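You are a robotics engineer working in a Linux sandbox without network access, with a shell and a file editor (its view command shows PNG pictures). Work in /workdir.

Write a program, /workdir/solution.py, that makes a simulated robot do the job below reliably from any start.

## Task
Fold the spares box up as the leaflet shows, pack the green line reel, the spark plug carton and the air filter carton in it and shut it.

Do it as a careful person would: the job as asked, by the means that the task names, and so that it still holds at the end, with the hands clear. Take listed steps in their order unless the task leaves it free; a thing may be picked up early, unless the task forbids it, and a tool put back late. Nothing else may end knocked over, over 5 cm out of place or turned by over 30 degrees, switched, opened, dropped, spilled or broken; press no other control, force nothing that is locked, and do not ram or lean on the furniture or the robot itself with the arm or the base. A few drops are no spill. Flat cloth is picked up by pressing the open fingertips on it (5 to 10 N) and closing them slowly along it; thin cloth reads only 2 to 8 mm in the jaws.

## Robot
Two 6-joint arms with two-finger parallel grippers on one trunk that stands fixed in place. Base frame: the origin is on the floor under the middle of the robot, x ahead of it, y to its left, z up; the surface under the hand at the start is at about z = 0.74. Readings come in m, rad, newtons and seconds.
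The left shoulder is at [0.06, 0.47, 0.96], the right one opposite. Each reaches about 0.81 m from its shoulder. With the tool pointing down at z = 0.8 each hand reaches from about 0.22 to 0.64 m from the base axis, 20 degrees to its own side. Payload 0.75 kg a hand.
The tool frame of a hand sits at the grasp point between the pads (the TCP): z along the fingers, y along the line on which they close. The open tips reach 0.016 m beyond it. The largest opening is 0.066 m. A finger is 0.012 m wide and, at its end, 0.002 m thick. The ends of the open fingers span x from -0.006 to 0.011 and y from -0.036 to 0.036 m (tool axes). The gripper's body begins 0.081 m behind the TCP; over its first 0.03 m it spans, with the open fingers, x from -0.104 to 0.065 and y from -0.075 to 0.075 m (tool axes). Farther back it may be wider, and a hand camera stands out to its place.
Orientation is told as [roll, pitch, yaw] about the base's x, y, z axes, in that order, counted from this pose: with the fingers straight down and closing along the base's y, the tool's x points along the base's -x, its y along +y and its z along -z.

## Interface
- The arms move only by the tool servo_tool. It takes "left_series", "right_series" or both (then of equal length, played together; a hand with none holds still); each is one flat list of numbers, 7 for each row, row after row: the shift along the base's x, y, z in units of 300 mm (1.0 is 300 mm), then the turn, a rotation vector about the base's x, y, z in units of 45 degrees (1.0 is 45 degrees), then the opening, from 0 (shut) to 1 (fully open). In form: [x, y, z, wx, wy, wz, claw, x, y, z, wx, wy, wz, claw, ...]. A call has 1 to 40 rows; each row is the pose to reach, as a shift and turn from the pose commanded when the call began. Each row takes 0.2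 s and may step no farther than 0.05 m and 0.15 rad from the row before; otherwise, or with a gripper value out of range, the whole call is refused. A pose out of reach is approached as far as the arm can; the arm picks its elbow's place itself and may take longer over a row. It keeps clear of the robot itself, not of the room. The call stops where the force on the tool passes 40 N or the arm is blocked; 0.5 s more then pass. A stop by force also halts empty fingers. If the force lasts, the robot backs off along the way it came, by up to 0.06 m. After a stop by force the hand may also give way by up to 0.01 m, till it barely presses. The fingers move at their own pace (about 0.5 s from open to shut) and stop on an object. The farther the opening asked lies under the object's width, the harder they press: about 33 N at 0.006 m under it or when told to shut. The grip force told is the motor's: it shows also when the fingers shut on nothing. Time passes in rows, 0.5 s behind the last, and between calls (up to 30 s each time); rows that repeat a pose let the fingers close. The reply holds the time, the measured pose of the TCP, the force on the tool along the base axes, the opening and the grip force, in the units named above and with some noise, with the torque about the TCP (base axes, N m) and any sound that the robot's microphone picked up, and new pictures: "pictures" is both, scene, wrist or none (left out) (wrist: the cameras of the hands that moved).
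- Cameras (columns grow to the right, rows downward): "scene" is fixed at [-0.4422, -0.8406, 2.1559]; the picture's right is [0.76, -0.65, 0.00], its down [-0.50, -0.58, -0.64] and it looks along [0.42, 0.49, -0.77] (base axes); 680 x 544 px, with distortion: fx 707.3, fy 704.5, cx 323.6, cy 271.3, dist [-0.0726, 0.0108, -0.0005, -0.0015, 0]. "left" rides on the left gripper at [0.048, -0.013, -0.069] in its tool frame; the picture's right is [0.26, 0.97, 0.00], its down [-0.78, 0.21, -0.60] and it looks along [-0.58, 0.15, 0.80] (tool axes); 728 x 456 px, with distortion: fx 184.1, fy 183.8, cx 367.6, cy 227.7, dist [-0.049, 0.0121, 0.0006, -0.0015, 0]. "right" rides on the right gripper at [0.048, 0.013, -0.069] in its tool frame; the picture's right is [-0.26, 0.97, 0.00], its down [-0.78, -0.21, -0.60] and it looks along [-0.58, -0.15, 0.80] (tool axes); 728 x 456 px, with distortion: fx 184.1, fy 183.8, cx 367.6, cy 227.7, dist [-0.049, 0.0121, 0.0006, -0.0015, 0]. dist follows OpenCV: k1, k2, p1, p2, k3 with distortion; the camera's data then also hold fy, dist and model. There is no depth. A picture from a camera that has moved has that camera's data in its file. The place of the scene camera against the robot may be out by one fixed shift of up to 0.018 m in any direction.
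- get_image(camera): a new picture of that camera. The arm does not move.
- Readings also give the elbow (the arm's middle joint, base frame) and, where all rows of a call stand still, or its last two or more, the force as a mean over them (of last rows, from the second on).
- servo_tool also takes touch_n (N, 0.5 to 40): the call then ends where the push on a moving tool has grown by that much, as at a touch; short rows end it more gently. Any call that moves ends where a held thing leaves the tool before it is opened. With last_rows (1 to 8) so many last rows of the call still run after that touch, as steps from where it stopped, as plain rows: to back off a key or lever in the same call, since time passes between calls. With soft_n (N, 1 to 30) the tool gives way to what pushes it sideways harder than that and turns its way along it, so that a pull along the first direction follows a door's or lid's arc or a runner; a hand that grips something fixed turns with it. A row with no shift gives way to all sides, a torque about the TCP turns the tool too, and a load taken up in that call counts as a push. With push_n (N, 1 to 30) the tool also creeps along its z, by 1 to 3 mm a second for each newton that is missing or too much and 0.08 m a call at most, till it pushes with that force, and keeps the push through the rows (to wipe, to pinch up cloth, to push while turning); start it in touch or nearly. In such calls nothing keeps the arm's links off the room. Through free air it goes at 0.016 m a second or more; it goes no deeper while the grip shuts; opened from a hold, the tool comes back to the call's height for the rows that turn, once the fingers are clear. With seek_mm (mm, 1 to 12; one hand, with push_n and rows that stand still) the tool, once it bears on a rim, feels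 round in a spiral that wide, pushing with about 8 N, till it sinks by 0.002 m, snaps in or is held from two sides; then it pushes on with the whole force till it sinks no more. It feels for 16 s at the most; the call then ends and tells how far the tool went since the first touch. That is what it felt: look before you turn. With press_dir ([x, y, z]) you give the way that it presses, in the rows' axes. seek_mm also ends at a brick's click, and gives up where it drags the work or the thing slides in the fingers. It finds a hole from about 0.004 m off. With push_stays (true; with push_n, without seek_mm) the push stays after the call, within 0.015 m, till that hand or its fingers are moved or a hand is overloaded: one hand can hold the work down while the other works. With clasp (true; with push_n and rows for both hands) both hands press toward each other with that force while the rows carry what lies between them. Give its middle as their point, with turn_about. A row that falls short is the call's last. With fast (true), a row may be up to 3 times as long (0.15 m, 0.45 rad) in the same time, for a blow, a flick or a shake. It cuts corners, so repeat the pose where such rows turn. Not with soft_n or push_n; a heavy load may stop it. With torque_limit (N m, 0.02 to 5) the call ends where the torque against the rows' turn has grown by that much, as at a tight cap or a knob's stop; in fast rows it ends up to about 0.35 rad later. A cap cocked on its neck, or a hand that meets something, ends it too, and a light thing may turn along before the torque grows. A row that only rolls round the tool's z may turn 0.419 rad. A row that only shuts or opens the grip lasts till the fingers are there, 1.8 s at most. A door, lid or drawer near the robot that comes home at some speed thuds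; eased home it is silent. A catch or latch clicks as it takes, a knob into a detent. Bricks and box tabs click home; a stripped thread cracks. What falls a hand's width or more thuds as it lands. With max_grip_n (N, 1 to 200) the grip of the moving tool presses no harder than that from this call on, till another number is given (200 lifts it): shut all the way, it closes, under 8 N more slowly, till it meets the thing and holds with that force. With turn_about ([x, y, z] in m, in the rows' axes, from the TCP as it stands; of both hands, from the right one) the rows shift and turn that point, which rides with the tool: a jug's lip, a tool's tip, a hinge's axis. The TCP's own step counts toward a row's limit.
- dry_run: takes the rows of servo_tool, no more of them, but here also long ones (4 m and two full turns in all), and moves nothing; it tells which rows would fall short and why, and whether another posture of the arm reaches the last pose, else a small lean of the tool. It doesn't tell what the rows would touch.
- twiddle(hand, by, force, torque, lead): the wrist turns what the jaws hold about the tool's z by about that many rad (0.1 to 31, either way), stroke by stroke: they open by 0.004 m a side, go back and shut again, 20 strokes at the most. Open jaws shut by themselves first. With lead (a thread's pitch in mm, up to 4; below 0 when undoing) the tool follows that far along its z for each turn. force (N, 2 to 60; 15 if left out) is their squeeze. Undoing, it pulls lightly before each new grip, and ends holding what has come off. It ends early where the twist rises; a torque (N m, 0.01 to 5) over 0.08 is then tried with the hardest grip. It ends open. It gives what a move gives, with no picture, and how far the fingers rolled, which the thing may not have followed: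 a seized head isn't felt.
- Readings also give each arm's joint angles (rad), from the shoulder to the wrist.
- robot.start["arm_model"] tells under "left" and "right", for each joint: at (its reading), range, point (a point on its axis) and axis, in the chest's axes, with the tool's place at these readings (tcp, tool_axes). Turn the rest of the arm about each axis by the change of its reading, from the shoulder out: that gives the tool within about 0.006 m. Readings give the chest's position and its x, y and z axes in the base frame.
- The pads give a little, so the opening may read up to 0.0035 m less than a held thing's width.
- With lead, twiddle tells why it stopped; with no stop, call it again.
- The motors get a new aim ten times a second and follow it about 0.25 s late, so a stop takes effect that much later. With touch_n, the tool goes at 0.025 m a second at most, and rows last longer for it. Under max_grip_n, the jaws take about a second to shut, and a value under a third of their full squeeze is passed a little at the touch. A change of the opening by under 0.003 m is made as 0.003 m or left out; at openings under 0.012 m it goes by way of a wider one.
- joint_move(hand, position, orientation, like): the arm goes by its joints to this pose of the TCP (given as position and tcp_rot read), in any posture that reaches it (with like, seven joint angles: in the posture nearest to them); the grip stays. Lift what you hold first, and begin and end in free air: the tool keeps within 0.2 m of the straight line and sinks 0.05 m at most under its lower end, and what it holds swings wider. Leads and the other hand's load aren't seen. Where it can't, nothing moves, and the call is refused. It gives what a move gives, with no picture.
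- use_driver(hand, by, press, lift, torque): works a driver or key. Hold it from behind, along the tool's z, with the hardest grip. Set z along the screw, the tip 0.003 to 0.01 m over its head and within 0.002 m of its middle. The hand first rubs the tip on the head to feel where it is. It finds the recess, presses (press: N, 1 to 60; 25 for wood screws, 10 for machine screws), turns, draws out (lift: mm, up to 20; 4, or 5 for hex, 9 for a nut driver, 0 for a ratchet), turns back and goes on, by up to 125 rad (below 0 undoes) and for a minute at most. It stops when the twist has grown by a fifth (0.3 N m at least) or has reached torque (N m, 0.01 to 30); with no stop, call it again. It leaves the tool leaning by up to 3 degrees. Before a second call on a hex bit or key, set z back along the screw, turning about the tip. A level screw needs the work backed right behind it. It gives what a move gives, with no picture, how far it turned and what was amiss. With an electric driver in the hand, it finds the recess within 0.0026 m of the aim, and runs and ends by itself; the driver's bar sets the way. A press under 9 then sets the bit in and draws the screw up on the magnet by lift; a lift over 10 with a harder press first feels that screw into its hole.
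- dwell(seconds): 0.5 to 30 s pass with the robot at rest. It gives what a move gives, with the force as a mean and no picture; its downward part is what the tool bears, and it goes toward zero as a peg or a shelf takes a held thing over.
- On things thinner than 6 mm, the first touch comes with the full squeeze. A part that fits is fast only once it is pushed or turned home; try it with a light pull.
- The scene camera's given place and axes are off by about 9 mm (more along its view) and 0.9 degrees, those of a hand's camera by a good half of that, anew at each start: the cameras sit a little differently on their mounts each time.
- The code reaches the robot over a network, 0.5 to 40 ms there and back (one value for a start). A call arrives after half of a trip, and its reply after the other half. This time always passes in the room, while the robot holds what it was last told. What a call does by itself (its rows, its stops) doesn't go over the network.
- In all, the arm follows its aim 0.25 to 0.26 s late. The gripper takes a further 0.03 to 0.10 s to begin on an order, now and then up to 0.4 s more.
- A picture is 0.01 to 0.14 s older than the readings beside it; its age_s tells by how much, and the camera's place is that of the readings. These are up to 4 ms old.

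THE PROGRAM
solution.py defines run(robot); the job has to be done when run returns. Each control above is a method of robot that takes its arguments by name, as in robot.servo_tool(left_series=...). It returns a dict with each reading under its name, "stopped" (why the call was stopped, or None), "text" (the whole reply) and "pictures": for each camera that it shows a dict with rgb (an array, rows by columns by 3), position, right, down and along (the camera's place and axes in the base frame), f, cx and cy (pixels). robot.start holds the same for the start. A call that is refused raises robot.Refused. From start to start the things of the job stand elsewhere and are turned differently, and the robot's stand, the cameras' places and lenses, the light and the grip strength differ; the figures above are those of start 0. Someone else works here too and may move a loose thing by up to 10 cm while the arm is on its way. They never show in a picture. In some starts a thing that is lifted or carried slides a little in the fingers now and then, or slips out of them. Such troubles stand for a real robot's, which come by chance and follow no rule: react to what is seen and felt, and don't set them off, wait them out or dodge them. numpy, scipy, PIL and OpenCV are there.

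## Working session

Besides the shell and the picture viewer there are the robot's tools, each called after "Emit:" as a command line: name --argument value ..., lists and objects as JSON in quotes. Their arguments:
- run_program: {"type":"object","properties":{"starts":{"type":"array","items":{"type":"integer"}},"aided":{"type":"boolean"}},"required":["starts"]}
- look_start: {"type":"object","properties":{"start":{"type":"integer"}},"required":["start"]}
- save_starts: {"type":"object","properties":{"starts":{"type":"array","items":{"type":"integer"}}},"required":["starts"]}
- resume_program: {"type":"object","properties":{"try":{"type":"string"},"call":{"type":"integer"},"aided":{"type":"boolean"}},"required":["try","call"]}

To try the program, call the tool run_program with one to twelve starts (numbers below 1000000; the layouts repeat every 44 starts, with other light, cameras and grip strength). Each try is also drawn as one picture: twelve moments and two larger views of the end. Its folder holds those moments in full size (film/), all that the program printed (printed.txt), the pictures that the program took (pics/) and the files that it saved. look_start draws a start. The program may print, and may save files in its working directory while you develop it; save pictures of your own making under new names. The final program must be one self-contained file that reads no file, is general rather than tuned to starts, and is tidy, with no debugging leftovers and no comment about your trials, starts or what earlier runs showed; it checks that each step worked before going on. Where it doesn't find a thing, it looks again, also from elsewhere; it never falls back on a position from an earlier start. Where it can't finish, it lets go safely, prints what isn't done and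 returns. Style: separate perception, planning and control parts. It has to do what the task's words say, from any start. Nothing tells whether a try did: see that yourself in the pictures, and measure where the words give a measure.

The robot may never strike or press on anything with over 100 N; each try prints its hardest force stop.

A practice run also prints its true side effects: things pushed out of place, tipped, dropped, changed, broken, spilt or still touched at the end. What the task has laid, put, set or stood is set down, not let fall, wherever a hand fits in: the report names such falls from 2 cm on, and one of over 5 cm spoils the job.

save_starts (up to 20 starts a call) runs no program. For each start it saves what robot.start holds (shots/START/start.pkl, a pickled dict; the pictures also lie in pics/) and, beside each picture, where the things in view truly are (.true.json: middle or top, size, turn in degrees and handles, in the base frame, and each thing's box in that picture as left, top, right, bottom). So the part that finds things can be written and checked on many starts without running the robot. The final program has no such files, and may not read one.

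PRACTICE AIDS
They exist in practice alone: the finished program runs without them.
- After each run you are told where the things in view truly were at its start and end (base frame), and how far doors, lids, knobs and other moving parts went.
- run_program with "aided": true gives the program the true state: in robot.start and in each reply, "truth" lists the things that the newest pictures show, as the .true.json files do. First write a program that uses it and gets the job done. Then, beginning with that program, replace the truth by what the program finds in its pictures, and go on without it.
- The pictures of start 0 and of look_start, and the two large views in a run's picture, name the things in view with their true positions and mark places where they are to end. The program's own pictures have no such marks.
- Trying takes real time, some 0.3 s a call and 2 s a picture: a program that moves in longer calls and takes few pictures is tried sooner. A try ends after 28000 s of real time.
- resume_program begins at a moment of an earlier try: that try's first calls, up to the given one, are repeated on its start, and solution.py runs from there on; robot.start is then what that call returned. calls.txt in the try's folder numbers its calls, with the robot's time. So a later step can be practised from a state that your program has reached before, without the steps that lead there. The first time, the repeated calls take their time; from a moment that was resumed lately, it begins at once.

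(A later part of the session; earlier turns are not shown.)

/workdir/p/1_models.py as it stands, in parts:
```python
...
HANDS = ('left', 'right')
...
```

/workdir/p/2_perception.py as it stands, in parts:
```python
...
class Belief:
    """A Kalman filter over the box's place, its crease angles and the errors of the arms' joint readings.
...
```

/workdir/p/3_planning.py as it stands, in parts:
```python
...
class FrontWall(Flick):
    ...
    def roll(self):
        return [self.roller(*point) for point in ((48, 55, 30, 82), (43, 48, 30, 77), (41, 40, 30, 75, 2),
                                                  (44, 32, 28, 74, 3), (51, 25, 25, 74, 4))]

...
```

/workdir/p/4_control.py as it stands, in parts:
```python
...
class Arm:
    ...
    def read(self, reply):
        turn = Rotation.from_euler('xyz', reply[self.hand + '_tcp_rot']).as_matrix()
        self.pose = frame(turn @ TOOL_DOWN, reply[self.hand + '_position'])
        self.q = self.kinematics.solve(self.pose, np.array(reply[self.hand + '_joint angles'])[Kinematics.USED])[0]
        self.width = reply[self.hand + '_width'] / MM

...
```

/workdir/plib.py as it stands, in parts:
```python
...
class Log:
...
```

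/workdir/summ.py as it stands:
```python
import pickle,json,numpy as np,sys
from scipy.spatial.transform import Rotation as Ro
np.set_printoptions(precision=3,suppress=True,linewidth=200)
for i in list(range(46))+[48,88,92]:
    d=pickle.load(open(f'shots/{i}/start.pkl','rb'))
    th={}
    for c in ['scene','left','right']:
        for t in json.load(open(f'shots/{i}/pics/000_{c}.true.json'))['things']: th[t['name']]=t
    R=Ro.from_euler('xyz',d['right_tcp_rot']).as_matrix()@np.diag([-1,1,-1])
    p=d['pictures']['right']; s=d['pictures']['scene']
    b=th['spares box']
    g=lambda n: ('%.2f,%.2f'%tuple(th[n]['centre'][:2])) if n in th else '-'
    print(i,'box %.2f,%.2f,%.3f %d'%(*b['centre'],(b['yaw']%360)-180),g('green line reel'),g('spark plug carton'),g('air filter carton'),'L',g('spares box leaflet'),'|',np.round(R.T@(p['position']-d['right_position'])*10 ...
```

```bash
cd /workdir
sed -n '/^  7[3-9] \|^  8[0-7] /p' runs/076_start20/dev.txt | cut -c1-200; ls runs/076_start20 runs/076_start20/film; cat film.py show.py plib.py
```

```text
  73  103.3 look lr (0.385, -0.232, -22.0, 0) err [ 2.6 -2.  -0.1] 
  73  103.3 making room fo@10 95s 0.385 -0.232 -22 
  73  103.3 == folding the far side 0
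  74  107.7 servo drag:1899>drag:1644>arrive:1453 l n9 w40.0 F[-4.  6.  1.] tip[ -6. 139.  73.]  
  75  107.7 look l (0.385, -0.232, -22.0, 0) err [ 2.5 -1.1 -0.2] 
  76  109.7 servo drag:1899>drag:1644>arrive:1453 r n6 w39.6 F[ 3.  1. -2.] tip[   2. -163.   81.]  
  77  109.7 look r (0.385, -0.232, -22.0, 0) err [ 2.6 -1.4 -0.2] 
  78  111.3 servo drag:1899>drag:1646 l n4 w0.0 F[-5.  6.  2.] tip[ -3. 139.   5.] r n4 w0.0 F[0. 0. 0.] tip[  -1. -166.   10.]  
  79  112.3 servo drag:1899>drag:1647 l n2 w0.0 F[-5.  6.  4.] tip[ -1. 137.   2.] r n2 w0.0 F[-13.  -7.  29.] tip[  -1. -165.    6.]  
  80  113.7 servo drag:1899>drag:1650 l n5 w0.0 F[ 2. -2.  0.] tip[ -0. 136.   2.] r n5 w0.0 F[-1.  0.  1.] tip[   0. -164.    7.]  
  80  113.7 STOP drag:1899>drag:1650 stopped in row 5 (right hand): the force on the tool passed its limit at 48 N (the readings are from
  80  113.7 TROUBLE folding the far side 0 stopped in row 5 (right hand): the force on the tool passed its limit at 48 N (the readings are from after the stop); the commanded pose is now the measured 
  80  113.7 far side@73 10s 0.387 -0.232 -22 
  81  115.5 servo withdraw:1509>lift:1437 l n5 w14.0 F[-1. -0. -2.] tip[ -6. 136.  61.]  
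  82  116.2 joint withdraw:1509>lift:1439>jump:1414 l n0 w14.0 F[-0.  1. -1.] tip[ -7. 135.  61.]  
  83  118.5 servo withdraw:1510>rest:1447 l n9 w65.6 F[ 4. -3. -1.] tip[-143.  322.  168.]  
  84  120.3 servo withdraw:1509>lift:1437 r n5 w14.0 F[-1. -1. -3.] tip[  -5. -169.   77.]  
  85  121.0 joint withdraw:1509>lift:1439>jump:1414 r n0 w14.0 F[-0.  0. -3.] tip[  -4. -170.   78.]  
  86  122.8 servo withdraw:1510>rest:1447 r n6 w66.0 F[-4. -2. -1.] tip[  6. -47. 165.]  
  87  123.5 servo withdraw:1510>rest:1447 l n1 w65.6 F[ 2. -2. -2.] tip[-145.  323.  169.]  
runs/076_start20:
calls.txt
dev.txt
film
film.png
looks.pkl
pics
printed.txt
snaps.pkl
solution.py

runs/076_start20/film:
00_0s.png
01_19s.png
02_41s.png
03_52s.png
04_68s.png
05_86s.png
06_100s.png
07_120s.png
08_138s.png
09_154s.png
10_182s.png
11_194s.png
import sys,cv2,glob,tools
# film.py run idx... : crops of film frames
run=sorted(glob.glob('runs/%s*'%sys.argv[1]))[0]; F=sorted(glob.glob(run+'/film/*'))
ims=[]
for k in sys.argv[2:]:
    im=cv2.imread(F[int(k)]); h,w=im.shape[:2]; im=im[int(.25*h):int(.85*h),int(.2*w):int(.75*w)]; im=cv2.resize(im,None,fx=640/im.shape[1],fy=640/im.shape[1],interpolation=cv2.INTER_CUBIC); cv2.putText(im,F[int(k)].split('/')[-1],(4,18),0,.6,(0,0,255),2); ims.append(im)
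cv2.imwrite('v/a.png',tools.grid(ims,2))
exec(open('plib.py').read())
# show.py run n... : pictures with the belief after the look ('-' suffix: plain)
L=Log(sys.argv[1]); ims=[]
for a in sys.argv[2:]:
    n=int(a.rstrip('-')); v=L.view(n)
    try: l=L.look(n); b=L.belief(l.get('post') or l['prior'])
    except IndexError: b=L.belief(v.rec['belief'])
    im=v.colour[::-1,::-1,::-1].astype(np.uint8).copy() if a.endswith('-') else overlay(v,b); cv2.putText(im,a,(4,18),0,.6,(0,0,255),2); ims.append(im)
cv2.imwrite('v/a.png',tools.grid(ims,min(2,len(ims))))
import glob,tools,time,pickle,sys
for _f in sorted(glob.glob('/workdir/p/[1-9]*.py')): exec(compile(open(_f).read(),_f,'exec'))
np.set_printoptions(precision=1,suppress=True,linewidth=200)
def startviews(s):
    out={}
    for h in HANDS:
        k=Kinematics(s,h); T=frame(Rotation.from_euler('xyz',s[h+'_tcp_rot']).as_matrix()@TOOL_DOWN,s[h+'_position']); q=k.solve(T,np.array(s[h+'_joint angles'])[k.USED])[0]
        c=Camera(h,k,s['pictures'][h],T); v=View(s['pictures'][h],c,q); v.share=c.calibrate([v]); out[h]=v
    return out
def overlay(v,b):
    im=v.colour[...,::-1].astype(np.uint8).copy(); P=apply(b.box_in_camera(v),folded(b.angles)); 
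    for p in v.project(P[P[:,2]>.02]): 
        if abs(p).max()<2000: cv2.circle(im,tuple(np.round(p*4).astype(int)),3,(255,0,255),-1,shift=2)
    return im[::-1,::-1].copy()
class Log:
    def __init__(s,run):
        s.dir=sorted(glob.glob('/workdir/runs/%s*'%run))[0]; L=pickle.load(open(s.dir+'/looks.pkl','rb')); s.pics={r['n']:r for k,r in L if k=='pic'}; s.looks=[r for k,r in L if k=='look']
        s.snaps={k:pickle.loads(v) for k,v in pickle.load(open(s.dir+'/snaps.pkl','rb')).items()}; S=s.snaps['end',0]; st=S['start']; s.cams={}
        for h in HANDS:
            T=frame(Rotation.from_euler('xyz',st[h+'_tcp_rot']).as_matrix()@TOOL_DOWN,st[h+'_position']); c=s.cams[h]=Camera(h,Kinematics(st,h),st['pictures'][h],T); c.mount,c.table_tint=S['cams'][h]
        if S['table']: s.table=TableMap.__new__(TableMap); s.table.__dict__.update(S['table'])
    def view(s,n):
        r=s.pics[n]; p=dict(r['pic']); p['rgb']=cv2.imdecode(p['rgb'],1); v=View(p,s.cams[r['hand']],r['q']); v.rec=r; return v
    def belief(s,pair):
        b=Belief(); b.mean,b.cov=pair[0].copy(),pair[1].copy(); return b
    def look(s,n): return [l for l in s.looks if n in l['ns']][0]
```

```bash
cd /workdir && sed -n '/^ 10[1-9] \|^ 11[0-5] \|^ 14[4-9] \|^ 15[0-8] /p' runs/076_start2/dev.txt | cut -c1-170;  sed -n '/^ 33[89] \|^ 34[0-3] \|^ 36[2-6] \|^ 38[5-9] /p' runs/076_start14/dev.txt | cut -c1-170 | grep -v off; python3 show.py 076_start2 326 327 
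```

```text
 101  143.9 look lr (0.462, -0.161, 13.0, 0) err [ 3.8 -3.9 -1.2] 
 101  143.9 making room fo@10 136s 0.462 -0.161 13 
 101  143.9 == folding the far side 0
 102  147.7 servo drag:1899>drag:1644>arrive:1453 l n6 w40.0 F[-4.  6.  0.] tip[ -6. 141.  74.]  
 103  147.7 look l (0.462, -0.161, 13.0, 0) err [ 3.9 -4.  -1.2] 
 104  149.4 servo drag:1899>drag:1644>arrive:1453 r n4 w40.3 F[1. 0. 2.] tip[  -2. -166.   74.]  
 105  149.4 look r (0.462, -0.161, 13.0, 0) err [ 4.  -4.  -1.2] 
 106  150.8 servo drag:1899>drag:1646 l n3 w0.0 F[ 0. -1.  0.] tip[ -3. 139.  11.] r n3 w0.0 F[0. 0. 2.] tip[  -2. -166.    8.]  
 107  151.9 servo drag:1899>drag:1647 l n3 w0.0 F[-7.  9.  9.] tip[ -1. 138.   4.] r n3 w0.0 F[-3. -2.  6.] tip[   0. -165.    3.]  
 108  153.3 servo drag:1899>drag:1650 l n4 w0.0 F[-3.  4. 16.] tip[ -1. 138.   4.] r n4 w0.0 F[ 1. -1. 11.] tip[   1. -165.    3.]  
 109  157.1 servo drag:1899>drag:1651 l n16 w0.0 F[ 2. -2.  5.] tip[-25. 253.   1.] r n16 w0.0 F[ 4. -2.  4.] tip[-83. -52.   3.]  
 110  158.1 servo drag:1899>drag:1659 l n2 w0.0 F[ 2. -2.  5.] tip[-25. 253.   2.] r n2 w0.0 F[ 0. -6.  6.] tip[-86. -43.   3.]  
 111  159.4 servo drag:1899>drag:1661 l n4 w0.0 F[-0. -0. -3.] tip[-21. 254.  76.] r n4 w0.0 F[-1. -0. -3.] tip[-85. -41.  80.]  
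 112  160.8 servo drag:1899>drag:1663>rest:1447 l n4 w65.9 F[-1. -0. -2.] tip[ -5. 179. 168.]  
 113  162.6 servo drag:1899>drag:1663>rest:1447 r n6 w65.9 F[-0. -0. -2.] tip[ -10. -221.  170.]  
 115  162.6 look lr (0.405, -0.086, 4.0, 0) err [ 5.6 -2.1 -1.3] 
 115  162.6 drag to 0.390 -0.060 0 err [ 21. -28.   3.]
 144  216.7 look lr (0.405, -0.084, 3.0, 0) err [ 3.3 -2.8 -0.6] FFE -0/-0 FBE 0/-0
 144  216.7 far side@101 72s 0.405 -0.084 3 FS=81
 144  216.7 == folding the near side 0
 145  222.0 servo drag:1899>drag:1644>arrive:1453 l n4 w40.3 F[-0.  0.  2.] tip[ -3. 138.  77.]  
 146  222.0 look l (0.405, -0.084, 3.0, 0) err [ 4.2 -2.8 -0.7] 
 147  223.6 servo drag:1899>drag:1644>arrive:1453 r n4 w40.0 F[ 0. -0.  2.] tip[   2. -168.   78.]  
 148  223.6 look r (0.405, -0.084, 3.0, 0) err [ 4.9 -2.7 -0.5] 
 149  225.0 servo drag:1899>drag:1646 l n3 w0.0 F[0. 0. 1.] tip[  3. 138.  16.] r n3 w0.0 F[1. 0. 1.] tip[  -1. -167.   13.]  
 150  226.2 servo drag:1899>drag:1647 l n3 w0.0 F[-0. -0.  3.] tip[  2. 140.   5.] r n3 w0.0 F[-5. -5. 13.] tip[  -2. -168.    3.]  
 151  227.3 servo drag:1899>drag:1650 l n3 w0.0 F[-0.  0. 13.] tip[  3. 140.   5.] r n3 w0.0 F[-5. -5. 20.] tip[  -2. -168.    3.]  
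 152  229.5 servo drag:1899>drag:1651 l n8 w0.0 F[ 3. -5.  5.] tip[-29. 231.   5.] r n8 w0.0 F[-2. -8. 13.] tip[ 10. -79.   4.]  
 153  230.7 servo drag:1899>drag:1659 l n3 w0.0 F[ 1. -4.  4.] tip[-28. 237.   5.] r n3 w0.0 F[ 6. -1.  6.] tip[ -1. -68.   4.]  
 154  232.1 servo drag:1899>drag:1661 l n4 w0.0 F[-0. -0. -2.] tip[-28. 235.  78.] r n4 w0.0 F[-0. -0. -2.] tip[ -0. -65.  74.]  
 155  233.4 servo drag:1899>drag:1663>rest:1447 l n4 w65.5 F[-0.  0. -1.] tip[ 15. 171. 169.]  
 156  234.9 servo drag:1899>drag:1663>rest:1447 r n4 w65.5 F[ 0. -0. -3.] tip[ -41. -213.  170.]  
 158  234.9 look lr (0.392, 0.0, 9.0, 0) err [ 7.1 -2.  -0.6] 
 158  234.9 drag to 0.390 0.010 8 err [  9. -12.   0.]
 338  520.0 servo swing_ear:1726>arrive:1453 r n15 w57.0 F[-5. -3.  0.] tip[  70. -108.   91.]  
 339  520.0 look r (0.396, -0.082, 9.0, 0) err [-0.1  0.9  0.5] top 90/78 inner 90/100 FFE 83/90
 340  521.2 servo swing_ear:1728>settle:1394 r n2 w57.0 F[0. 0. 2.] tip[  66. -111.   40.]  
 341  522.1 servo swing_ear:1728>settle:1400 r n2 w57.0 F[ 6.  3. -3.] tip[  66. -112.   38.]  
 342  523.0 servo swing_ear:1728>settle:1400 r n2 w57.0 F[ 6.  2. -2.] tip[  69. -115.   38.]  
 343  524.2 servo swing_ear:1729>set_fingers:1405 r n3 w0.0 F[ 4.  3. -1.] tip[  70. -119.   41.]  FBE=0
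 343  524.2 TROUBLE folding the far back ear 0 an ear is not between the fingers fold:1684>swing_ear:1730
 343  524.2 far back ear@315 39s 0.396 -0.082 9 
 362  555.1 look r (0.397, -0.084, 9.0, 0) err [1.3 1.2 0.2] top 90/78 inner 90/101 FFE 83/90
 363  556.4 servo swing_ear:1728>settle:1394 r n2 w56.8 F[ 2.  0. 16.] tip[  60. -122.   21.]  FBE=-10
 364  557.1 servo swing_ear:1728>settle:1400 r n1 w56.8 F[-3. -4. 16.] tip[  62. -121.   20.]  FBE=-13
 365  557.8 servo swing_ear:1728>settle:1400 r n1 w56.8 F[-2. -3. 18.] tip[  64. -120.   21.]  FBE=-15
 366  559.0 servo swing_ear:1729>set_fingers:1405 r n3 w0.0 F[-2. -3.  5.] tip[  53. -123.    2.]  FBE=-2
 366  559.0 TROUBLE folding the far back ear 1 an ear is not between the fingers fold:1684>swing_ear:1730
 366  559.0 far back ear@350 21s 0.397 -0.084 9 
 385  591.1 look r (0.398, -0.086, 9.0, 0) err [2.  1.7 0.2] top 90/78 inner 90/101 FFE 83/90
 386  592.3 servo swing_ear:1728>settle:1394 r n2 w56.8 F[ 0. -0.  0.] tip[  58. -116.   14.]  
 387  593.0 servo swing_ear:1728>settle:1400 r n1 w56.8 F[-0.  1. -2.] tip[  62. -115.   17.]  
 388  593.8 servo swing_ear:1728>settle:1400 r n1 w56.8 F[-1. -0. -3.] tip[  64. -114.   21.]  
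 389  594.9 servo swing_ear:1729>set_fingers:1405 r n3 w2.2 F[-0. -1.  1.] tip[  70. -117.   24.]  FBE=10
```

View /workdir/v/a.png

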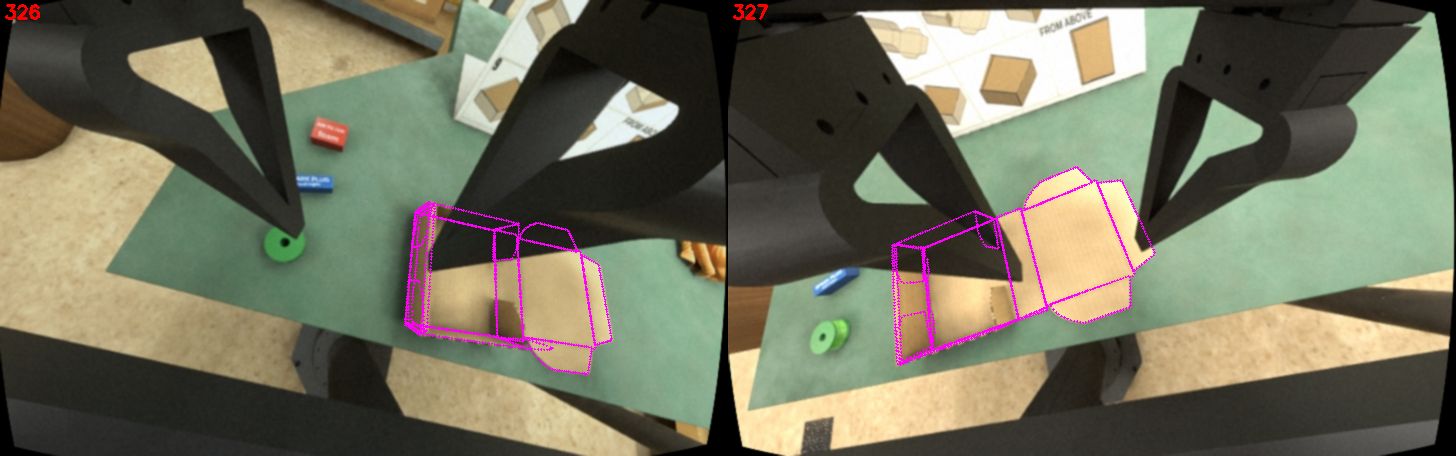

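```bash
cd /workdir && cat > t30.py <<'E'
exec(open('plib.py').read())
for run in sys.argv[1:]:
    L=Log(run)
    for k,S in L.snaps.items():
        print(k[0][-16:],k[1],*[np.round(S['arms'][h]['sag']*1000).astype(int) for h in HANDS], *[np.round(S['belief'][0][Belief.OFFSET[h]]*1000).astype(int) for h in HANDS])
E
python3 t30.py 076_start14 076_start2 | cut -c1-170; sed -n '/^ 32[0-9] \|^ 33[0-9] /p' runs/076_start14/dev.txt | cut -c1-170 | grep -v off; sed -n 338,342p runs/076_start14/calls.txt | cut -c1-400
```

```text
x and the spares 0 [  0 -10  -4   0   0   0] [  0 -10  -4   0   0   0] [0 0 0 0 0 0] [0 0 0 0 0 0]
room for the box 0 [  2 -12 -12  -2   0   1] [  2 -15  -3  -1  -6   1] [-12  -2  -3 -35 -19  26] [  5   1   4 -29 -21  -5]
ing the far side 0 [  4 -15 -12   2   0   2] [  0 -19  -3   0  -4  -3] [ 34   4  -3 -84 -26  90] [ 11  -1   7 -33 -27  -9]
ng the near side 0 [  0 -25  -5   2  -3  -1] [  0 -21  -7   3   0  -1] [ 32   5  -7 -87 -17  88] [ 17  -1   7 -32 -27   1]
he far front ear 0 [ -1 -20  -6   4   0  -5] [  2 -19 -11   0   3  -1] [ 33   4  -6 -88 -19  89] [ 18  -1   6 -34 -26   3]
e near front ear 0 [  1 -19  -7   6   0  -3] [ -2 -21 -13   3   2  -2] [ 34   4  -5 -88 -21  90] [ 18  -2   6 -34 -25   3]
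olding the front 0 [ -3 -16 -14   4   4  -1] [  0 -24  -6   3   1  -2] [ 34   4  -4 -87 -21  91] [ 18  -2   6 -34 -25   2]
olding the front 1 [  0 -20  -7   1   1   0] [  5 -42  16 -17 -15 -16] [ 35   4  -5 -87 -21  91] [ 17  -2   6 -34 -25   2]
the far back ear 0 [ -1 -19  -5   6   0  -6] [  8 -25  77 -17 -27  -7] [ 35   5  -6 -87 -20  91] [ 17  -2   5 -35 -24   1]
the far back ear 1 [ -3 -23  -4   2  -2   0] [ -9 -46 127   2 -77 -17] [ 35   5  -6 -87 -20  90] [ 17  -2   5 -35 -24   2]
the far back ear 2 [  0 -19 -13   1   1   0] [  3 -13  67   1 -10   1] [ 34   5  -5 -87 -20  90] [ 17  -2   5 -35 -24   3]
he near back ear 0 [  1 -19 -16  -1  -2   1] [  1 -24   8   3  -4  -1] [ 34   5  -5 -87 -20  91] [ 17  -2   5 -35 -23   3]
he near back ear 1 [ -4 -21 -11   3   1  -7] [  0 -19  -6   1   0  -1] [ 34   5  -5 -87 -20  91] [ 17  -1   4 -35 -23   3]
ing the far wing 0 [ -2 -16 -16   5   5  -2] [  0 -19  -4   2   1  -2] [ 34   5  -5 -87 -20  90] [ 17  -1   4 -35 -23   3]
ng the near wing 0 [ -3 -19 -14   1   4  -1] [ -1 -19 -20   2   6   0] [ 34   4  -5 -87 -20  91] [ 17  -2   5 -35 -23   4]
folding the flap 0 [  0 -14 -19   1   2   1] [ -3 -17  -6   2  -1  -4] [ 34   4  -5 -87 -20  90] [ 17  -2   5 -35 -23   4]
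folding the back 0 [ -3 -18 -16   3   6  -3] [ -3 -19 -15   1   4   4] [ 34   4  -5 -87 -20  90] [ 17  -2   5 -35 -23   4]
ir filter carton 0 [ -2 -15 -16   2   3   0] [ -3 -17  -7   2   3  -1] [ 34   4  -5 -87 -21  90] [ 17  -2   4 -35 -23   4]
ir filter carton 1 [ -3 -19 -13   1   2   0] [ -3 -17  -9   1   3  -1] [ 34   4  -5 -87 -21  90] [ 17  -2   5 -36 -23   4]
ir filter carton 2 [  0 -18 -15   1   1   3] [ -3 -17  -9  -1   3  -1] [ 34   4  -5 -87 -21  90] [ 17  -2   5 -36 -23   4]
ir filter carton 3 [  1 -17 -11   1   1  -1] [ -3 -17  -9  -1   3  -1] [ 34   4  -5 -87 -21  90] [ 17  -2   5 -36 -23   4]
end 0 [ -1 -21  -9  -1   1  -1] [ -3 -17 -10  -1   3  -1] [ 34   4  -5 -87 -21  90] [ 17  -2   6 -36 -24   4]
x and the spares 0 [  0 -10  -4   0   0   0] [  0 -10  -4   0   0   0] [0 0 0 0 0 0] [0 0 0 0 0 0]
room for the box 0 [  1 -12 -11  -2   1  -1] [ -1 -11  -7  -1  -3   3] [ -5 -15  -4   2 -42  24] [-19   1  -1  41  -1   4]
ing the far side 0 [  1 -13 -15   1   0   2] [ -1 -13 -11   2   3  -1] [ 15  -4  -2 -17 -64  55] [-23  -4   6  39  -8  -7]
ng the near side 0 [  2 -24  -9   4  -4   3] [ -2 -21  -5   4  -6  -1] [ 19  -2  -5 -17 -64  60] [-25  -6   8  41  -5  -7]
he far front ear 0 [  2 -20  -8   1   1   1] [  1 -20  -8   3   1   0] [ 19  -2  -4 -19 -66  61] [-25  -7   7  41  -4  -7]
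e near front ear 0 [  1 -19 -12   3   5   0] [ -1 -18  -9   5  -4  -3] [ 20  -2  -3 -18 -66  61] [-25  -7   7  41  -3  -7]
olding the front 0 [  1 -19  -7   4  -1  -4] [ -3 -17  -9   6  -1  -6] [ 20  -2  -3 -18 -66  61] [-25  -7   7  41  -3  -7]
the far back ear 0 [  7 -21   0   8  -4  -2] [ -2 -17 -12  -2   2  -2] [ 20  -2  -4 -19 -65  60] [-25  -8   9  41  -4  -7]
he near back ear 0 [ -1 -20 -11   4  -3  -5] [  0 -17  -6   4  -7  -3] [ 20  -2  -4 -19 -65  60] [-25  -8   8  41  -3  -6]
he near back ear 1 [  0 -15  -9   2  -4   1] [  4 -17  -5   0  -6   3] [ 20  -2  -4 -20 -65  60] [-25  -8   7  41  -3  -6]
he near back ear 2 [  0 -14 -14   3   4   4] [ -3 -16  -7   2  -1  -4] [ 20  -2  -5 -20 -65  60] [-25  -8   7  41  -3  -6]
he near back ear 3 [ -2 -14 -12   6   3  -6] [ -2 -16 -11   1  -1  -4] [ 20  -1  -6 -20 -64  60] [-26  -8   7  41  -3  -6]
end 0 [  1 -18  -4   4  -7   1] [ -1 -14  -9   3  -2  -2] [ 21  -1  -7 -20 -64  60] [-26  -8   8  41  -3  -6]
 320  492.6 servo drag:1899>drag:1646 l n3 w0.0 F[ 0. -1.  1.] tip[-2.  4. 12.] r n3 w0.0 F[1. 1. 2.] tip[ -11. -163.   24.]  
 321  493.7 servo drag:1899>drag:1647 l n3 w0.0 F[-4.  4.  7.] tip[-2.  4.  3.] r n3 w0.0 F[ 0. -0.  2.] tip[ -17. -164.    8.]  
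 322  494.9 servo drag:1899>drag:1650 l n3 w0.0 F[-0.  2. 14.] tip[-1.  4.  4.] r n3 w0.0 F[1. 1. 3.] tip[ -23. -168.    2.]  
 323  497.0 servo drag:1899>drag:1651 l n8 w0.0 F[-3. 11. 14.] tip[  0. -93.   3.] r n8 w0.0 F[ 3.  2. -1.] tip[ -43. -272.    6.]  
 324  498.4 servo drag:1899>drag:1659 l n4 w0.0 F[ 0. 10. 14.] tip[  -6. -104.    3.] r n4 w0.0 F[-3. -2.  1.] tip[ -34. -273.    6.]  
 325  499.5 servo drag:1899>drag:1659 l n2 w0.0 F[ 7. -4.  7.] tip[ -20. -108.    4.] r n2 w0.0 F[-3. -2.  2.] tip[ -34. -274.    6.]  
 326  500.2 servo drag:1899>drag:1659 l n1 w0.0 F[ 8. -6.  6.] tip[ -22. -107.    4.] r n1 w0.0 F[-2. -2.  2.] tip[ -34. -272.    5.]  
 327  501.8 servo drag:1899>drag:1661 l n5 w0.0 F[-1.  0. -2.] tip[ -12. -103.   70.] r n5 w0.0 F[-1. -0. -2.] tip[ -35. -266.   81.]  
 328  504.2 servo drag:1899>drag:1663>rest:1447 l n8 w66.0 F[ 4. -3. -1.] tip[ 19. 200. 164.]  
 329  505.5 servo drag:1899>drag:1663>rest:1447 r n4 w66.0 F[ 0. -0. -2.] tip[ -48. -191.  171.]  
 331  505.5 look lr (0.395, -0.081, 10.0, 0) err [ 2.1 -0.6 -0.4] top 90/78 inner 90/100 FFE 84/90 NFE 85/90
 331  505.5 drag to 0.400 -0.080 8 err [-3. -2.  2.]
 332  510.9 servo arrive:1453 l n19 w41.6 F[-4.  6.  0.] tip[-24.  11.  79.]  
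 333  510.9 look l (0.395, -0.081, 10.0, 0) err [ 1.6 -0.3 -0.4] top 90/78 inner 90/100 FS 86/89 FFE 84/90 NFE 84/90
 334  512.2 servo press:1420 l n3 w41.6 F[ 0. -1.  2.] tip[-26.  12.  13.]  
 335  513.4 servo press:1421 l n3 w41.4 F[-4.  6.  5.] tip[-26.  11.   7.]  
 336  514.9 servo press:1424 l n5 w41.6 F[ 2. -3. 10.] tip[-26.  11.   6.]  
 337  516.4 servo press:1424 l n5 w41.6 F[ 3. -8. 16.] tip[-25.  12.   5.]  
 338  520.0 servo swing_ear:1726>arrive:1453 r n15 w57.0 F[-5. -3.  0.] tip[  70. -108.   91.]  
 339  520.0 look r (0.396, -0.082, 9.0, 0) err [-0.1  0.9  0.5] top 90/78 inner 90/100 FFE 83/90
338 520.0 s servo_tool
339 520.0 s get_image
340 521.2 s servo_tool
341 522.1 s servo_tool
342 523.0 s servo_tool
```

```bash
cd /workdir && cat dev/mock.py; python3 summ.py | cut -c1-200 | head -50; tail -n 3 /tmp/mockB.txt | cut -c1-200; pgrep -af mock
```

```text
exec(open('plib.py').read())
import inspect
class FakeRobot:
    class Refused(Exception): pass
    def __init__(s,i): s.start=tools.start(i)
def where():
    return '>'.join('%s:%d'%(f.function,f.lineno) for f in inspect.stack()[2:7][::-1] if f.filename.endswith('5_job.py'))
class MockRig(Rig):
    rows=0; calls=0; pics=0; notes=None; pending=None
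    def note(s,k,v,lim):
        if v<lim:
            key=(s.task,k,where()); s.notes[key]=min(s.notes.get(key,1),v)
    def call(s,method,hands,**a):
        s.calls+=1
        if method=='servo_tool':
            for h in HANDS:
                if h+'_series' in a:
                    R=np.array(a[h+'_series']).reshape(-1,7); P=np.r_[np.zeros((1,7)),R]
                    d=np.linalg.norm(np.diff(P[:,:3],axis=0),axis=1).max()*.3
                    t=max(np.linalg.norm(rotvec(rot(x[3:6]*np.pi/4)@rot(y[3:6]*np.pi/4).T)) for x,y in zip(P[1:],P))
                    s.note('step',.05-d,0); s.note('turn',.15-t,0); s.note('open',min(R[:,6].min(),1-R[:,6].max()),0)
                    arm=s.arms[h]
                    if inspect.stack()[1].function=='lift':
                        arm.q=arm.kinematics.solve(frame(origin=R[-1,:3]*.3)@arm.kinematics.forward(arm.q),arm.q)[0]
                    elif not (h==s.holder and s.holding): arm.q=arm.aim
                    arm.pose=arm.kinematics.forward(arm.q); arm.width=arm.opening
            s.rows+=len(R)+2.5
        if method=='dwell': s.rows+=a['seconds']*5
    def jump(s,hand,q):
        super().jump(hand,q); a=s.arms[hand]; a.q=q; a.pose=a.kinematics.forward(q); s.rows+=4
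    def picture(s,h): s.pics+=1
    def look(s,*hands,outcomes=()):
        s.pics+=len(hands)
        if s.pending and outcomes: s.belief.expect_angles(s.pending)
        return []
    def set_fingers(s,hand,width,rows=3,**o):
        super().set_fingers(hand,width,rows,**o)
        if width==0 and 'push_n' not in o: s.arms[hand].width=s.held or (8 if o.get('max_grip_n')==10 else 3)
        return s.arms[hand].width
    held=0; free=False; holding=False
    def move(s,ways,base=None,step=30,turn=.11,free=False,**o):
        s.free=free; s.holding='hold' in o; super().move(ways,base,step,turn,free,**o)
        if s.held: s.arms['left'].width=s.held
    def keep_apart(s,paths,count):
        inward=np.cross(UP,OUTLINE_ALONG); card=apply(s.belief.box,np.concatenate([folded(s.belief.angles,OUTLINE+inward*d*MM)[::2] for d in(0,15)])); card=np.c_[card,np.full(len(card),FACE*MM)]
        for row in range(count):
            B={}
            for h in HANDS:
                arm=s.arms[h]; q,w=paths[h][row] if h in paths else (arm.q,arm.width); B[h]=S=arm_spheres(arm.kinematics,q,w)
                if h not in paths: continue
                xo,zo=S[:,0]-.165,S[:,2]-.835; s.note(h+' bench',(np.where(zo>0,np.hypot(np.maximum(xo,0),zo),xo)-S[:,3])[:-7].min(),.008)
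                s.note(h+' body-table',(S[FINGER_SPHERES:,2]-S[FINGER_SPHERES:,3]).min()-TABLE,.004)
                foot=S[:,:2]-np.outer(S[:,2]-TABLE,(.55,0)); m=(S[:,0]>.42)&(foot[:,0]>.36)&(S[:,2]-S[:,3]<TABLE+.27)
                s.note(h+' leaflet',np.where(m,s.table.obstacle_distance(foot)-S[:,3],1).min(),.002)
                s.note(h+' roll',3.05-abs(q[5]),0)
                s.note(h+' reach',.6-np.linalg.norm(S[-8,:3]-arm.kinematics.shoulder),0)
                s.note(h+' body-card',clearance(S[FINGER_SPHERES:],card),.002)
                if s.free:
                    s.note(h+' finger-card',clearance(S[:FINGER_SPHERES],card),-.0005)
                    o=[apply(T,spare_corners(n)) for n,T in s.job.spares.items() if n!=s.job.moving]
                    o=np.concatenate(o); s.note(h+' spare',clearance(S,np.c_[o,np.zeros(len(o))]),.002)
            s.note('hands',clearance(B['left'],B['right']),.004)
class MockJob(Job):
    moving=None
    def __init__(s,i):
        super().__init__(FakeRobot(i)); s.i=i; s.rig.__class__=MockRig; s.rig.notes={}; s.rig.job=s; s.ev=[]
    def survey(s,tries):
        b,M,S=pickle.load(open('/tmp/map%d.pkl'%s.i,'rb')); T=tools.truth(s.i)
        S={n:level_frame(*T[n]['centre'][:2],np.radians(T[n]['yaw']),TABLE) if n in T else S[n] for n in SIZES}
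        b.mean[3:]=0; M.free[:int((.45-.1)/M.CELL)]=1; M.free[:,int((.1+.66)/M.CELL):]=1; M.update_obstacles()
        s.rig.belief,s.rig.table,s.spares=b,M,S; s.room=Room(M,{h:a.kinematics for h,a in s.rig.arms.items()})
        for h in HANDS:
            a=s.rig.arms[h]; s.rig.jump(h,a.kinematics.posture(survey_way(h,1).pose,a.q)[0])
    def spot_spares(s,views,names=SLOTS): return list(names)
    def flick(s,step):
        s.rig.pending={'front':0,'top':4,'inner':20} if isinstance(step,FrontWall) else {step.crease:15}
        super().flick(step)
    def fold(s,steps,tries):
        s.step=steps[0]; super().fold(steps,tries)
    def bend(s,step,tries):
        super().bend(step,tries); s.rig.belief.expect_angles(step.result)
    def swing_ear(s,step,tries):
        super().swing_ear(step,tries); s.rig.belief.expect_angles(step.result)
    def raise_back(s,step,tries):
        super().raise_back(step,tries); s.rig.belief.expect_angles(step.result)
    def check(s,step): s.rig.pending=step.result; super().check(step); s.rig.pending=None
    def drag(s,place):
        s.ev.append('drag(%s %.3f %.3f %.0f)'%(s.rig.task[12:],*place[:2],np.degrees(place[2]))); super().drag(place)
    def carry(s,name,*a):
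        s.moving=name; r=super().carry(name,*a); s.moving=None
        s.ev.append('%s(%s)'%(name.split()[1],'%.2f %.2f'%tuple(s.spares[name][:2,3]) if r else 'NO')); return r
    def pick_up(s,name,carry): s.rig.held=carry.size; super().pick_up(name,carry)
    def put_down(s,name,carry,h): super().put_down(name,carry,h); s.rig.held=0
if __name__=='__main__':
  import traceback
  for i in map(int,sys.argv[1:]):
    j=MockJob(i); t=time.time()
    try:
        for n,a in j.tasks(): j.rig.task=n; a(0)
    except Trouble as e: print('  TROUBLE',j.rig.task,e,[f'{f.name}:{f.lineno}' for f in traceback.extract_tb(e.__traceback__)][2:])
    print(i,'cpu %.0f sim %.0f s pics %d calls %d'%(time.time()-t,j.rig.rows/5,j.rig.pics,j.rig.calls),' '.join(j.ev))
    for k,v in j.rig.notes.items(): print('    %-28s %-18s %6.1f %s'%(k[0],k[1],v*1000,k[2]))
0 box 0.33,-0.17,0.741 0 0.23,0.17 0.31,0.19 0.42,0.14 L 0.62,-0.18 | [ 48.  12. -69.] f184 (456, 728) sc [-0.4 -0.8  2.2] 707 Ly0.18 Ry-0.10 -0.47 0.9599
1 box 0.39,-0.22,0.741 -18 0.29,0.06 0.41,0.10 0.50,0.07 L 0.64,-0.23 | [ 48.  14. -70.] f184 (456, 728) sc [-0.  -0.1  1.7] 681 Ly0.13 Ry-0.20 -0.47 0.9601
2 box 0.46,-0.16,0.741 13 0.35,0.19 0.46,0.20 0.53,0.20 L - | [ 47.  13. -70.] f184 (456, 728) sc [0.1 0.9 1.6] 707 Ly0.12 Ry-0.09 -0.47 0.9601
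3 box 0.39,-0.12,0.741 -14 0.26,0.18 0.36,0.14 0.45,0.20 L - | [ 47.  12. -68.] f184 (456, 728) sc [ 0.2 -0.7  1.5] 570 Ly0.15 Ry-0.11 -0.47 0.96
4 box 0.34,-0.10,0.741 13 0.26,0.16 0.34,0.19 0.42,0.15 L - | [ 49.  13. -70.] f184 (456, 728) sc [ 0.1 -1.   1.6] 707 Ly0.14 Ry-0.10 -0.47 0.9599
5 box 0.39,-0.16,0.741 -13 0.27,0.21 0.40,0.19 0.47,0.13 L - | [ 48.  13. -69.] f184 (456, 728) sc [-0.4 -0.8  1.6] 707 Ly0.12 Ry-0.18 -0.47 0.9602
6 box 0.39,-0.12,0.741 -20 0.28,0.15 0.36,0.17 0.49,0.15 L - | [ 48.  14. -69.] f184 (456, 728) sc [-0.4  0.5  1.6] 707 Ly0.14 Ry-0.15 -0.47 0.96
7 box 0.44,-0.12,0.741 -10 0.31,0.16 0.46,0.10 0.52,0.15 L - | [ 48.  12. -70.] f184 (456, 728) sc [0.  0.4 1.5] 618 Ly0.20 Ry-0.11 -0.47 0.96
8 box 0.42,-0.16,0.741 11 0.35,0.20 0.45,0.17 0.54,0.20 L - | [ 48.  12. -69.] f184 (456, 728) sc [ 0.3 -0.8  1.4] 584 Ly0.17 Ry-0.14 -0.47 0.9598
9 box 0.37,-0.20,0.741 4 0.29,0.11 0.37,0.15 0.46,0.12 L - | [ 48.  12. -70.] f184 (456, 728) sc [-0.1  0.3  1.5] 707 Ly0.08 Ry-0.24 -0.47 0.96
10 box 0.33,-0.23,0.741 -8 0.24,0.12 0.33,0.11 0.40,0.08 L 0.60,-0.23 | [ 48.  13. -69.] f184 (456, 728) sc [-0.2  0.3  1.5] 625 Ly0.08 Ry-0.18 -0.47 0.96
11 box 0.33,-0.07,0.741 -10 0.23,0.14 0.34,0.21 0.44,0.18 L - | [ 48.  12. -69.] f184 (456, 728) sc [-0.5 -0.7  1.6] 707 Ly0.18 Ry-0.08 -0.47 0.96
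12 box 0.41,-0.18,0.741 7 0.31,0.11 0.40,0.14 0.46,0.08 L - | [ 47.  12. -69.] f184 (456, 728) sc [-0.2  0.7  1.6] 707 Ly0.19 Ry-0.20 -0.47 0.9599
13 box 0.38,-0.20,0.741 -13 0.28,0.15 0.37,0.10 0.46,0.10 L 0.64,-0.17 | [ 47.  12. -70.] f184 (456, 728) sc [-0.1  0.3  1.5] 658 Ly0.15 Ry-0.19 -0.47 0.9598
14 box 0.48,-0.18,0.741 11 0.39,0.09 0.50,0.06 0.59,0.06 L - | [ 48.  13. -69.] f184 (456, 728) sc [0.  0.7 1.8] 575 Ly0.77 Ry-0.16 -0.47 0.9598
15 box 0.49,-0.14,0.741 -4 0.36,0.17 0.50,0.16 0.57,0.15 L - | [ 49.  13. -69.] f184 (456, 728) sc [ 0.4 -0.8  1.4] 557 Ly0.21 Ry-0.12 -0.47 0.96
16 box 0.37,-0.25,0.741 14 0.31,0.04 0.39,0.03 0.46,0.04 L - | [ 47.  14. -70.] f184 (456, 728) sc [ 0.3 -0.9  1.4] 596 Ly0.09 Ry-0.22 -0.47 0.96
17 box 0.49,-0.26,0.741 4 0.36,0.05 0.46,0.11 0.59,0.07 L - | [ 48.  13. -69.] f184 (456, 728) sc [ 0.3 -1.2  1.6] 707 Ly0.06 Ry-0.34 -0.47 0.96
18 box 0.38,-0.14,0.741 10 0.29,0.16 0.36,0.17 0.48,0.14 L - | [ 49.  13. -70.] f184 (456, 728) sc [ 0.1 -1.   1.6] 707 Ly0.13 Ry-0.11 -0.47 0.9601
19 box 0.38,-0.13,0.741 12 0.26,0.17 0.41,0.17 0.47,0.20 L - | [ 47.  12. -69.] f184 (456, 728) sc [ 0.1 -0.8  1.4] 707 Ly0.22 Ry-0.11 -0.47 0.9599
20 box 0.39,-0.23,0.741 -22 0.30,0.05 0.36,0.06 0.44,0.07 L - | [ 47.  13. -69.] f184 (456, 728) sc [ 0.3 -0.8  1.5] 560 Ly0.04 Ry-0.23 -0.47 0.96
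21 box 0.40,-0.12,0.741 6 0.28,0.14 0.39,0.14 0.48,0.14 L - | [ 49.  12. -70.] f184 (456, 728) sc [ 0.2 -0.7  1.4] 601 Ly0.15 Ry-0.08 -0.47 0.9601
22 box 0.35,-0.21,0.741 1 0.26,0.12 0.36,0.16 0.43,0.14 L 0.62,-0.20 | [ 49.  13. -69.] f184 (456, 728) sc [-0.3  0.8  2.1] 707 Ly0.14 Ry-0.20 -0.47 0.9601
23 box 0.50,-0.16,0.741 -13 0.39,0.13 0.47,0.15 0.58,0.12 L - | [ 47.  13. -69.] f184 (456, 728) sc [ 0.4 -0.6  1.6] 532 Ly0.11 Ry-0.15 -0.47 0.9601
24 box 0.43,-0.12,0.741 -28 0.37,0.13 0.46,0.14 0.53,0.10 L - | [ 48.  12. -69.] f184 (456, 728) sc [ 0.4 -0.8  1.4] 599 Ly0.12 Ry-0.14 -0.47 0.9599
25 box 0.46,-0.14,0.741 3 0.32,0.10 0.41,0.12 0.53,0.11 L - | [ 48.  13. -70.] f184 (456, 728) sc [-0.4 -0.8  1.6] 707 Ly0.15 Ry-0.13 -0.47 0.96
26 box 0.39,-0.19,0.741 178 0.31,0.16 0.38,0.15 0.45,0.16 L - | [ 47.  14. -70.] f184 (456, 728) sc [ 0.1 -1.1  1.5] 707 Ly0.10 Ry-0.13 -0.47 0.9599
27 box 0.40,-0.08,0.741 -14 0.31,0.16 0.36,0.16 0.48,0.16 L - | [ 48.  12. -69.] f184 (456, 728) sc [-0.6 -1.1  1.7] 707 Ly0.21 Ry-0.10 -0.47 0.9599
28 box 0.41,-0.16,0.741 -12 0.27,0.16 0.37,0.20 0.46,0.16 L - | [ 48.  13. -69.] f184 (456, 728) sc [-0.2  0.3  1.5] 707 Ly0.23 Ry-0.11 -0.47 0.9599
29 box 0.32,-0.15,0.741 11 0.26,0.12 0.33,0.11 0.44,0.08 L 0.61,-0.23 | [ 48.  12. -69.] f184 (456, 728) sc [-1.  -1.2  2.1] 707 Ly0.09 Ry-0.22 -0.47 0.96
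30 box 0.35,-0.16,0.741 9 0.22,0.15 0.34,0.19 0.44,0.19 L 0.60,-0.16 | [ 47.  12. -69.] f184 (456, 728) sc [-0.2  0.3  1.5] 707 Ly0.25 Ry-0.13 -0.47 0.96
31 box 0.45,-0.17,0.741 -4 0.34,0.14 0.46,0.12 0.54,0.11 L - | [ 47.  13. -70.] f184 (456, 728) sc [-0.   0.4  1.4] 680 Ly0.20 Ry-0.11 -0.47 0.9601
32 box 0.39,-0.20,0.741 -17 0.27,0.10 0.39,0.10 0.46,0.04 L - | [ 48.  12. -69.] f184 (456, 728) sc [-0.1  0.2  1.5] 700 Ly0.09 Ry-0.25 -0.47 0.9599
33 box 0.39,-0.28,0.741 -166 0.27,0.04 0.35,0.08 0.49,0.05 L - | [ 47.  13. -70.] f184 (456, 728) sc [ 0.1 -0.8  1.5] 691 Ly0.01 Ry-0.32 -0.47 0.96
34 box 0.35,-0.17,0.741 -7 0.24,0.09 0.33,0.12 0.43,0.13 L 0.60,-0.24 | [ 47.  13. -69.] f184 (456, 728) sc [-0.3  0.5  1.7] 707 Ly0.15 Ry-0.12 -0.47 0.9599
35 box 0.50,-0.17,0.741 7 0.36,0.16 0.51,0.17 0.57,0.14 L - | [ 47.  12. -69.] f184 (456, 728) sc [ 0.3 -0.7  1.6] 559 Ly0.14 Ry-0.13 -0.47 0.9601
36 box 0.45,-0.13,0.741 -21 0.32,0.11 0.45,0.12 0.51,0.09 L - | [ 47.  12. -69.] f184 (456, 728) sc [ 0.  -0.7  1.3] 574 Ly0.14 Ry-0.13 -0.47 0.96
37 box 0.46,-0.14,0.741 1 0.34,0.12 0.46,0.10 0.53,0.15 L - | [ 47.  13. -70.] f184 (456, 728) sc [-0.1  0.4  1.3] 707 Ly0.14 Ry-0.14 -0.47 0.9598
38 box 0.44,-0.17,0.741 -10 0.34,0.12 0.42,0.12 0.50,0.14 L - | [ 48.  12. -69.] f184 (456, 728) sc [-0.  -0.8  1.8] 707 Ly0.12 Ry-0.18 -0.47 0.9602
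39 box 0.38,-0.15,0.741 -17 0.26,0.14 0.40,0.09 0.48,0.14 L - | [ 48.  13. -69.] f184 (456, 728) sc [-0.3  0.7  2.1] 707 Ly0.22 Ry-0.11 -0.47 0.96
40 box 0.41,-0.24,0.741 10 0.33,0.08 0.45,0.08 0.52,0.04 L - | [ 47.  13. -69.] f184 (456, 728) sc [-0.3 -1.   1.6] 707 Ly0.09 Ry-0.29 -0.47 0.96
41 box 0.33,-0.12,0.741 -6 0.23,0.11 0.30,0.10 0.44,0.15 L 0.59,-0.16 | [ 48.  12. -69.] f184 (456, 728) sc [-0.1  0.5  1.3] 707 Ly0.21 Ry-0.14 -0.47 0.96
42 box 0.39,-0.08,0.741 -18 0.31,0.14 0.39,0.15 0.46,0.19 L - | [ 48.  12. -69.] f184 (456, 728) sc [0.  0.4 1.5] 673 Ly0.22 Ry-0.12 -0.47 0.96
43 box 0.38,-0.15,0.741 5 0.31,0.20 0.39,0.14 0.48,0.14 L 0.65,-0.16 | [ 48.  12. -69.] f184 (456, 728) sc [-0.2  0.3  1.4] 683 Ly0.28 Ry-0.14 -0.47 0.9601
44 box 0.33,-0.17,0.741 0 0.23,0.17 0.31,0.19 0.42,0.14 L 0.62,-0.18 | [ 48.  12. -70.] f184 (456, 728) sc [-0.   0.4  1.6] 588 Ly0.24 Ry-0.13 -0.47 0.96
45 box 0.39,-0.22,0.741 -18 0.29,0.06 0.41,0.10 0.50,0.07 L - | [ 48.  12. -70.] f184 (456, 728) sc [-0.2 -0.9  1.6] 707 Ly0.12 Ry-0.16 -0.47 0.96
48 box 0.34,-0.10,0.741 13 0.26,0.16 0.34,0.19 0.42,0.15 L - | [ 49.  13. -69.] f184 (456, 728) sc [-0.3  0.4  1.3] 707 Ly0.18 Ry-0.13 -0.47 0.9599
88 box 0.33,-0.17,0.741 0 0.23,0.17 0.31,0.19 0.42,0.14 L 0.62,-0.18 | [ 49.  13. -70.] f184 (456, 728) sc [-0.3 -0.7  1.8] 707 Ly0.15 Ry-0.10 -0.47 0.9599
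92 box 0.34,-0.10,0.741 13 0.26,0.16 0.34,0.19 0.42,0.15 L - | [ 47.  13. -69.] f184 (456, 728) sc [-0.3  0.3  1.5] 707 Ly0.29 Ry-0.10 -0.47 0.96
    raise LinAlgError("SVD did not converge")
numpy.linalg.LinAlgError: SVD did not converge
```

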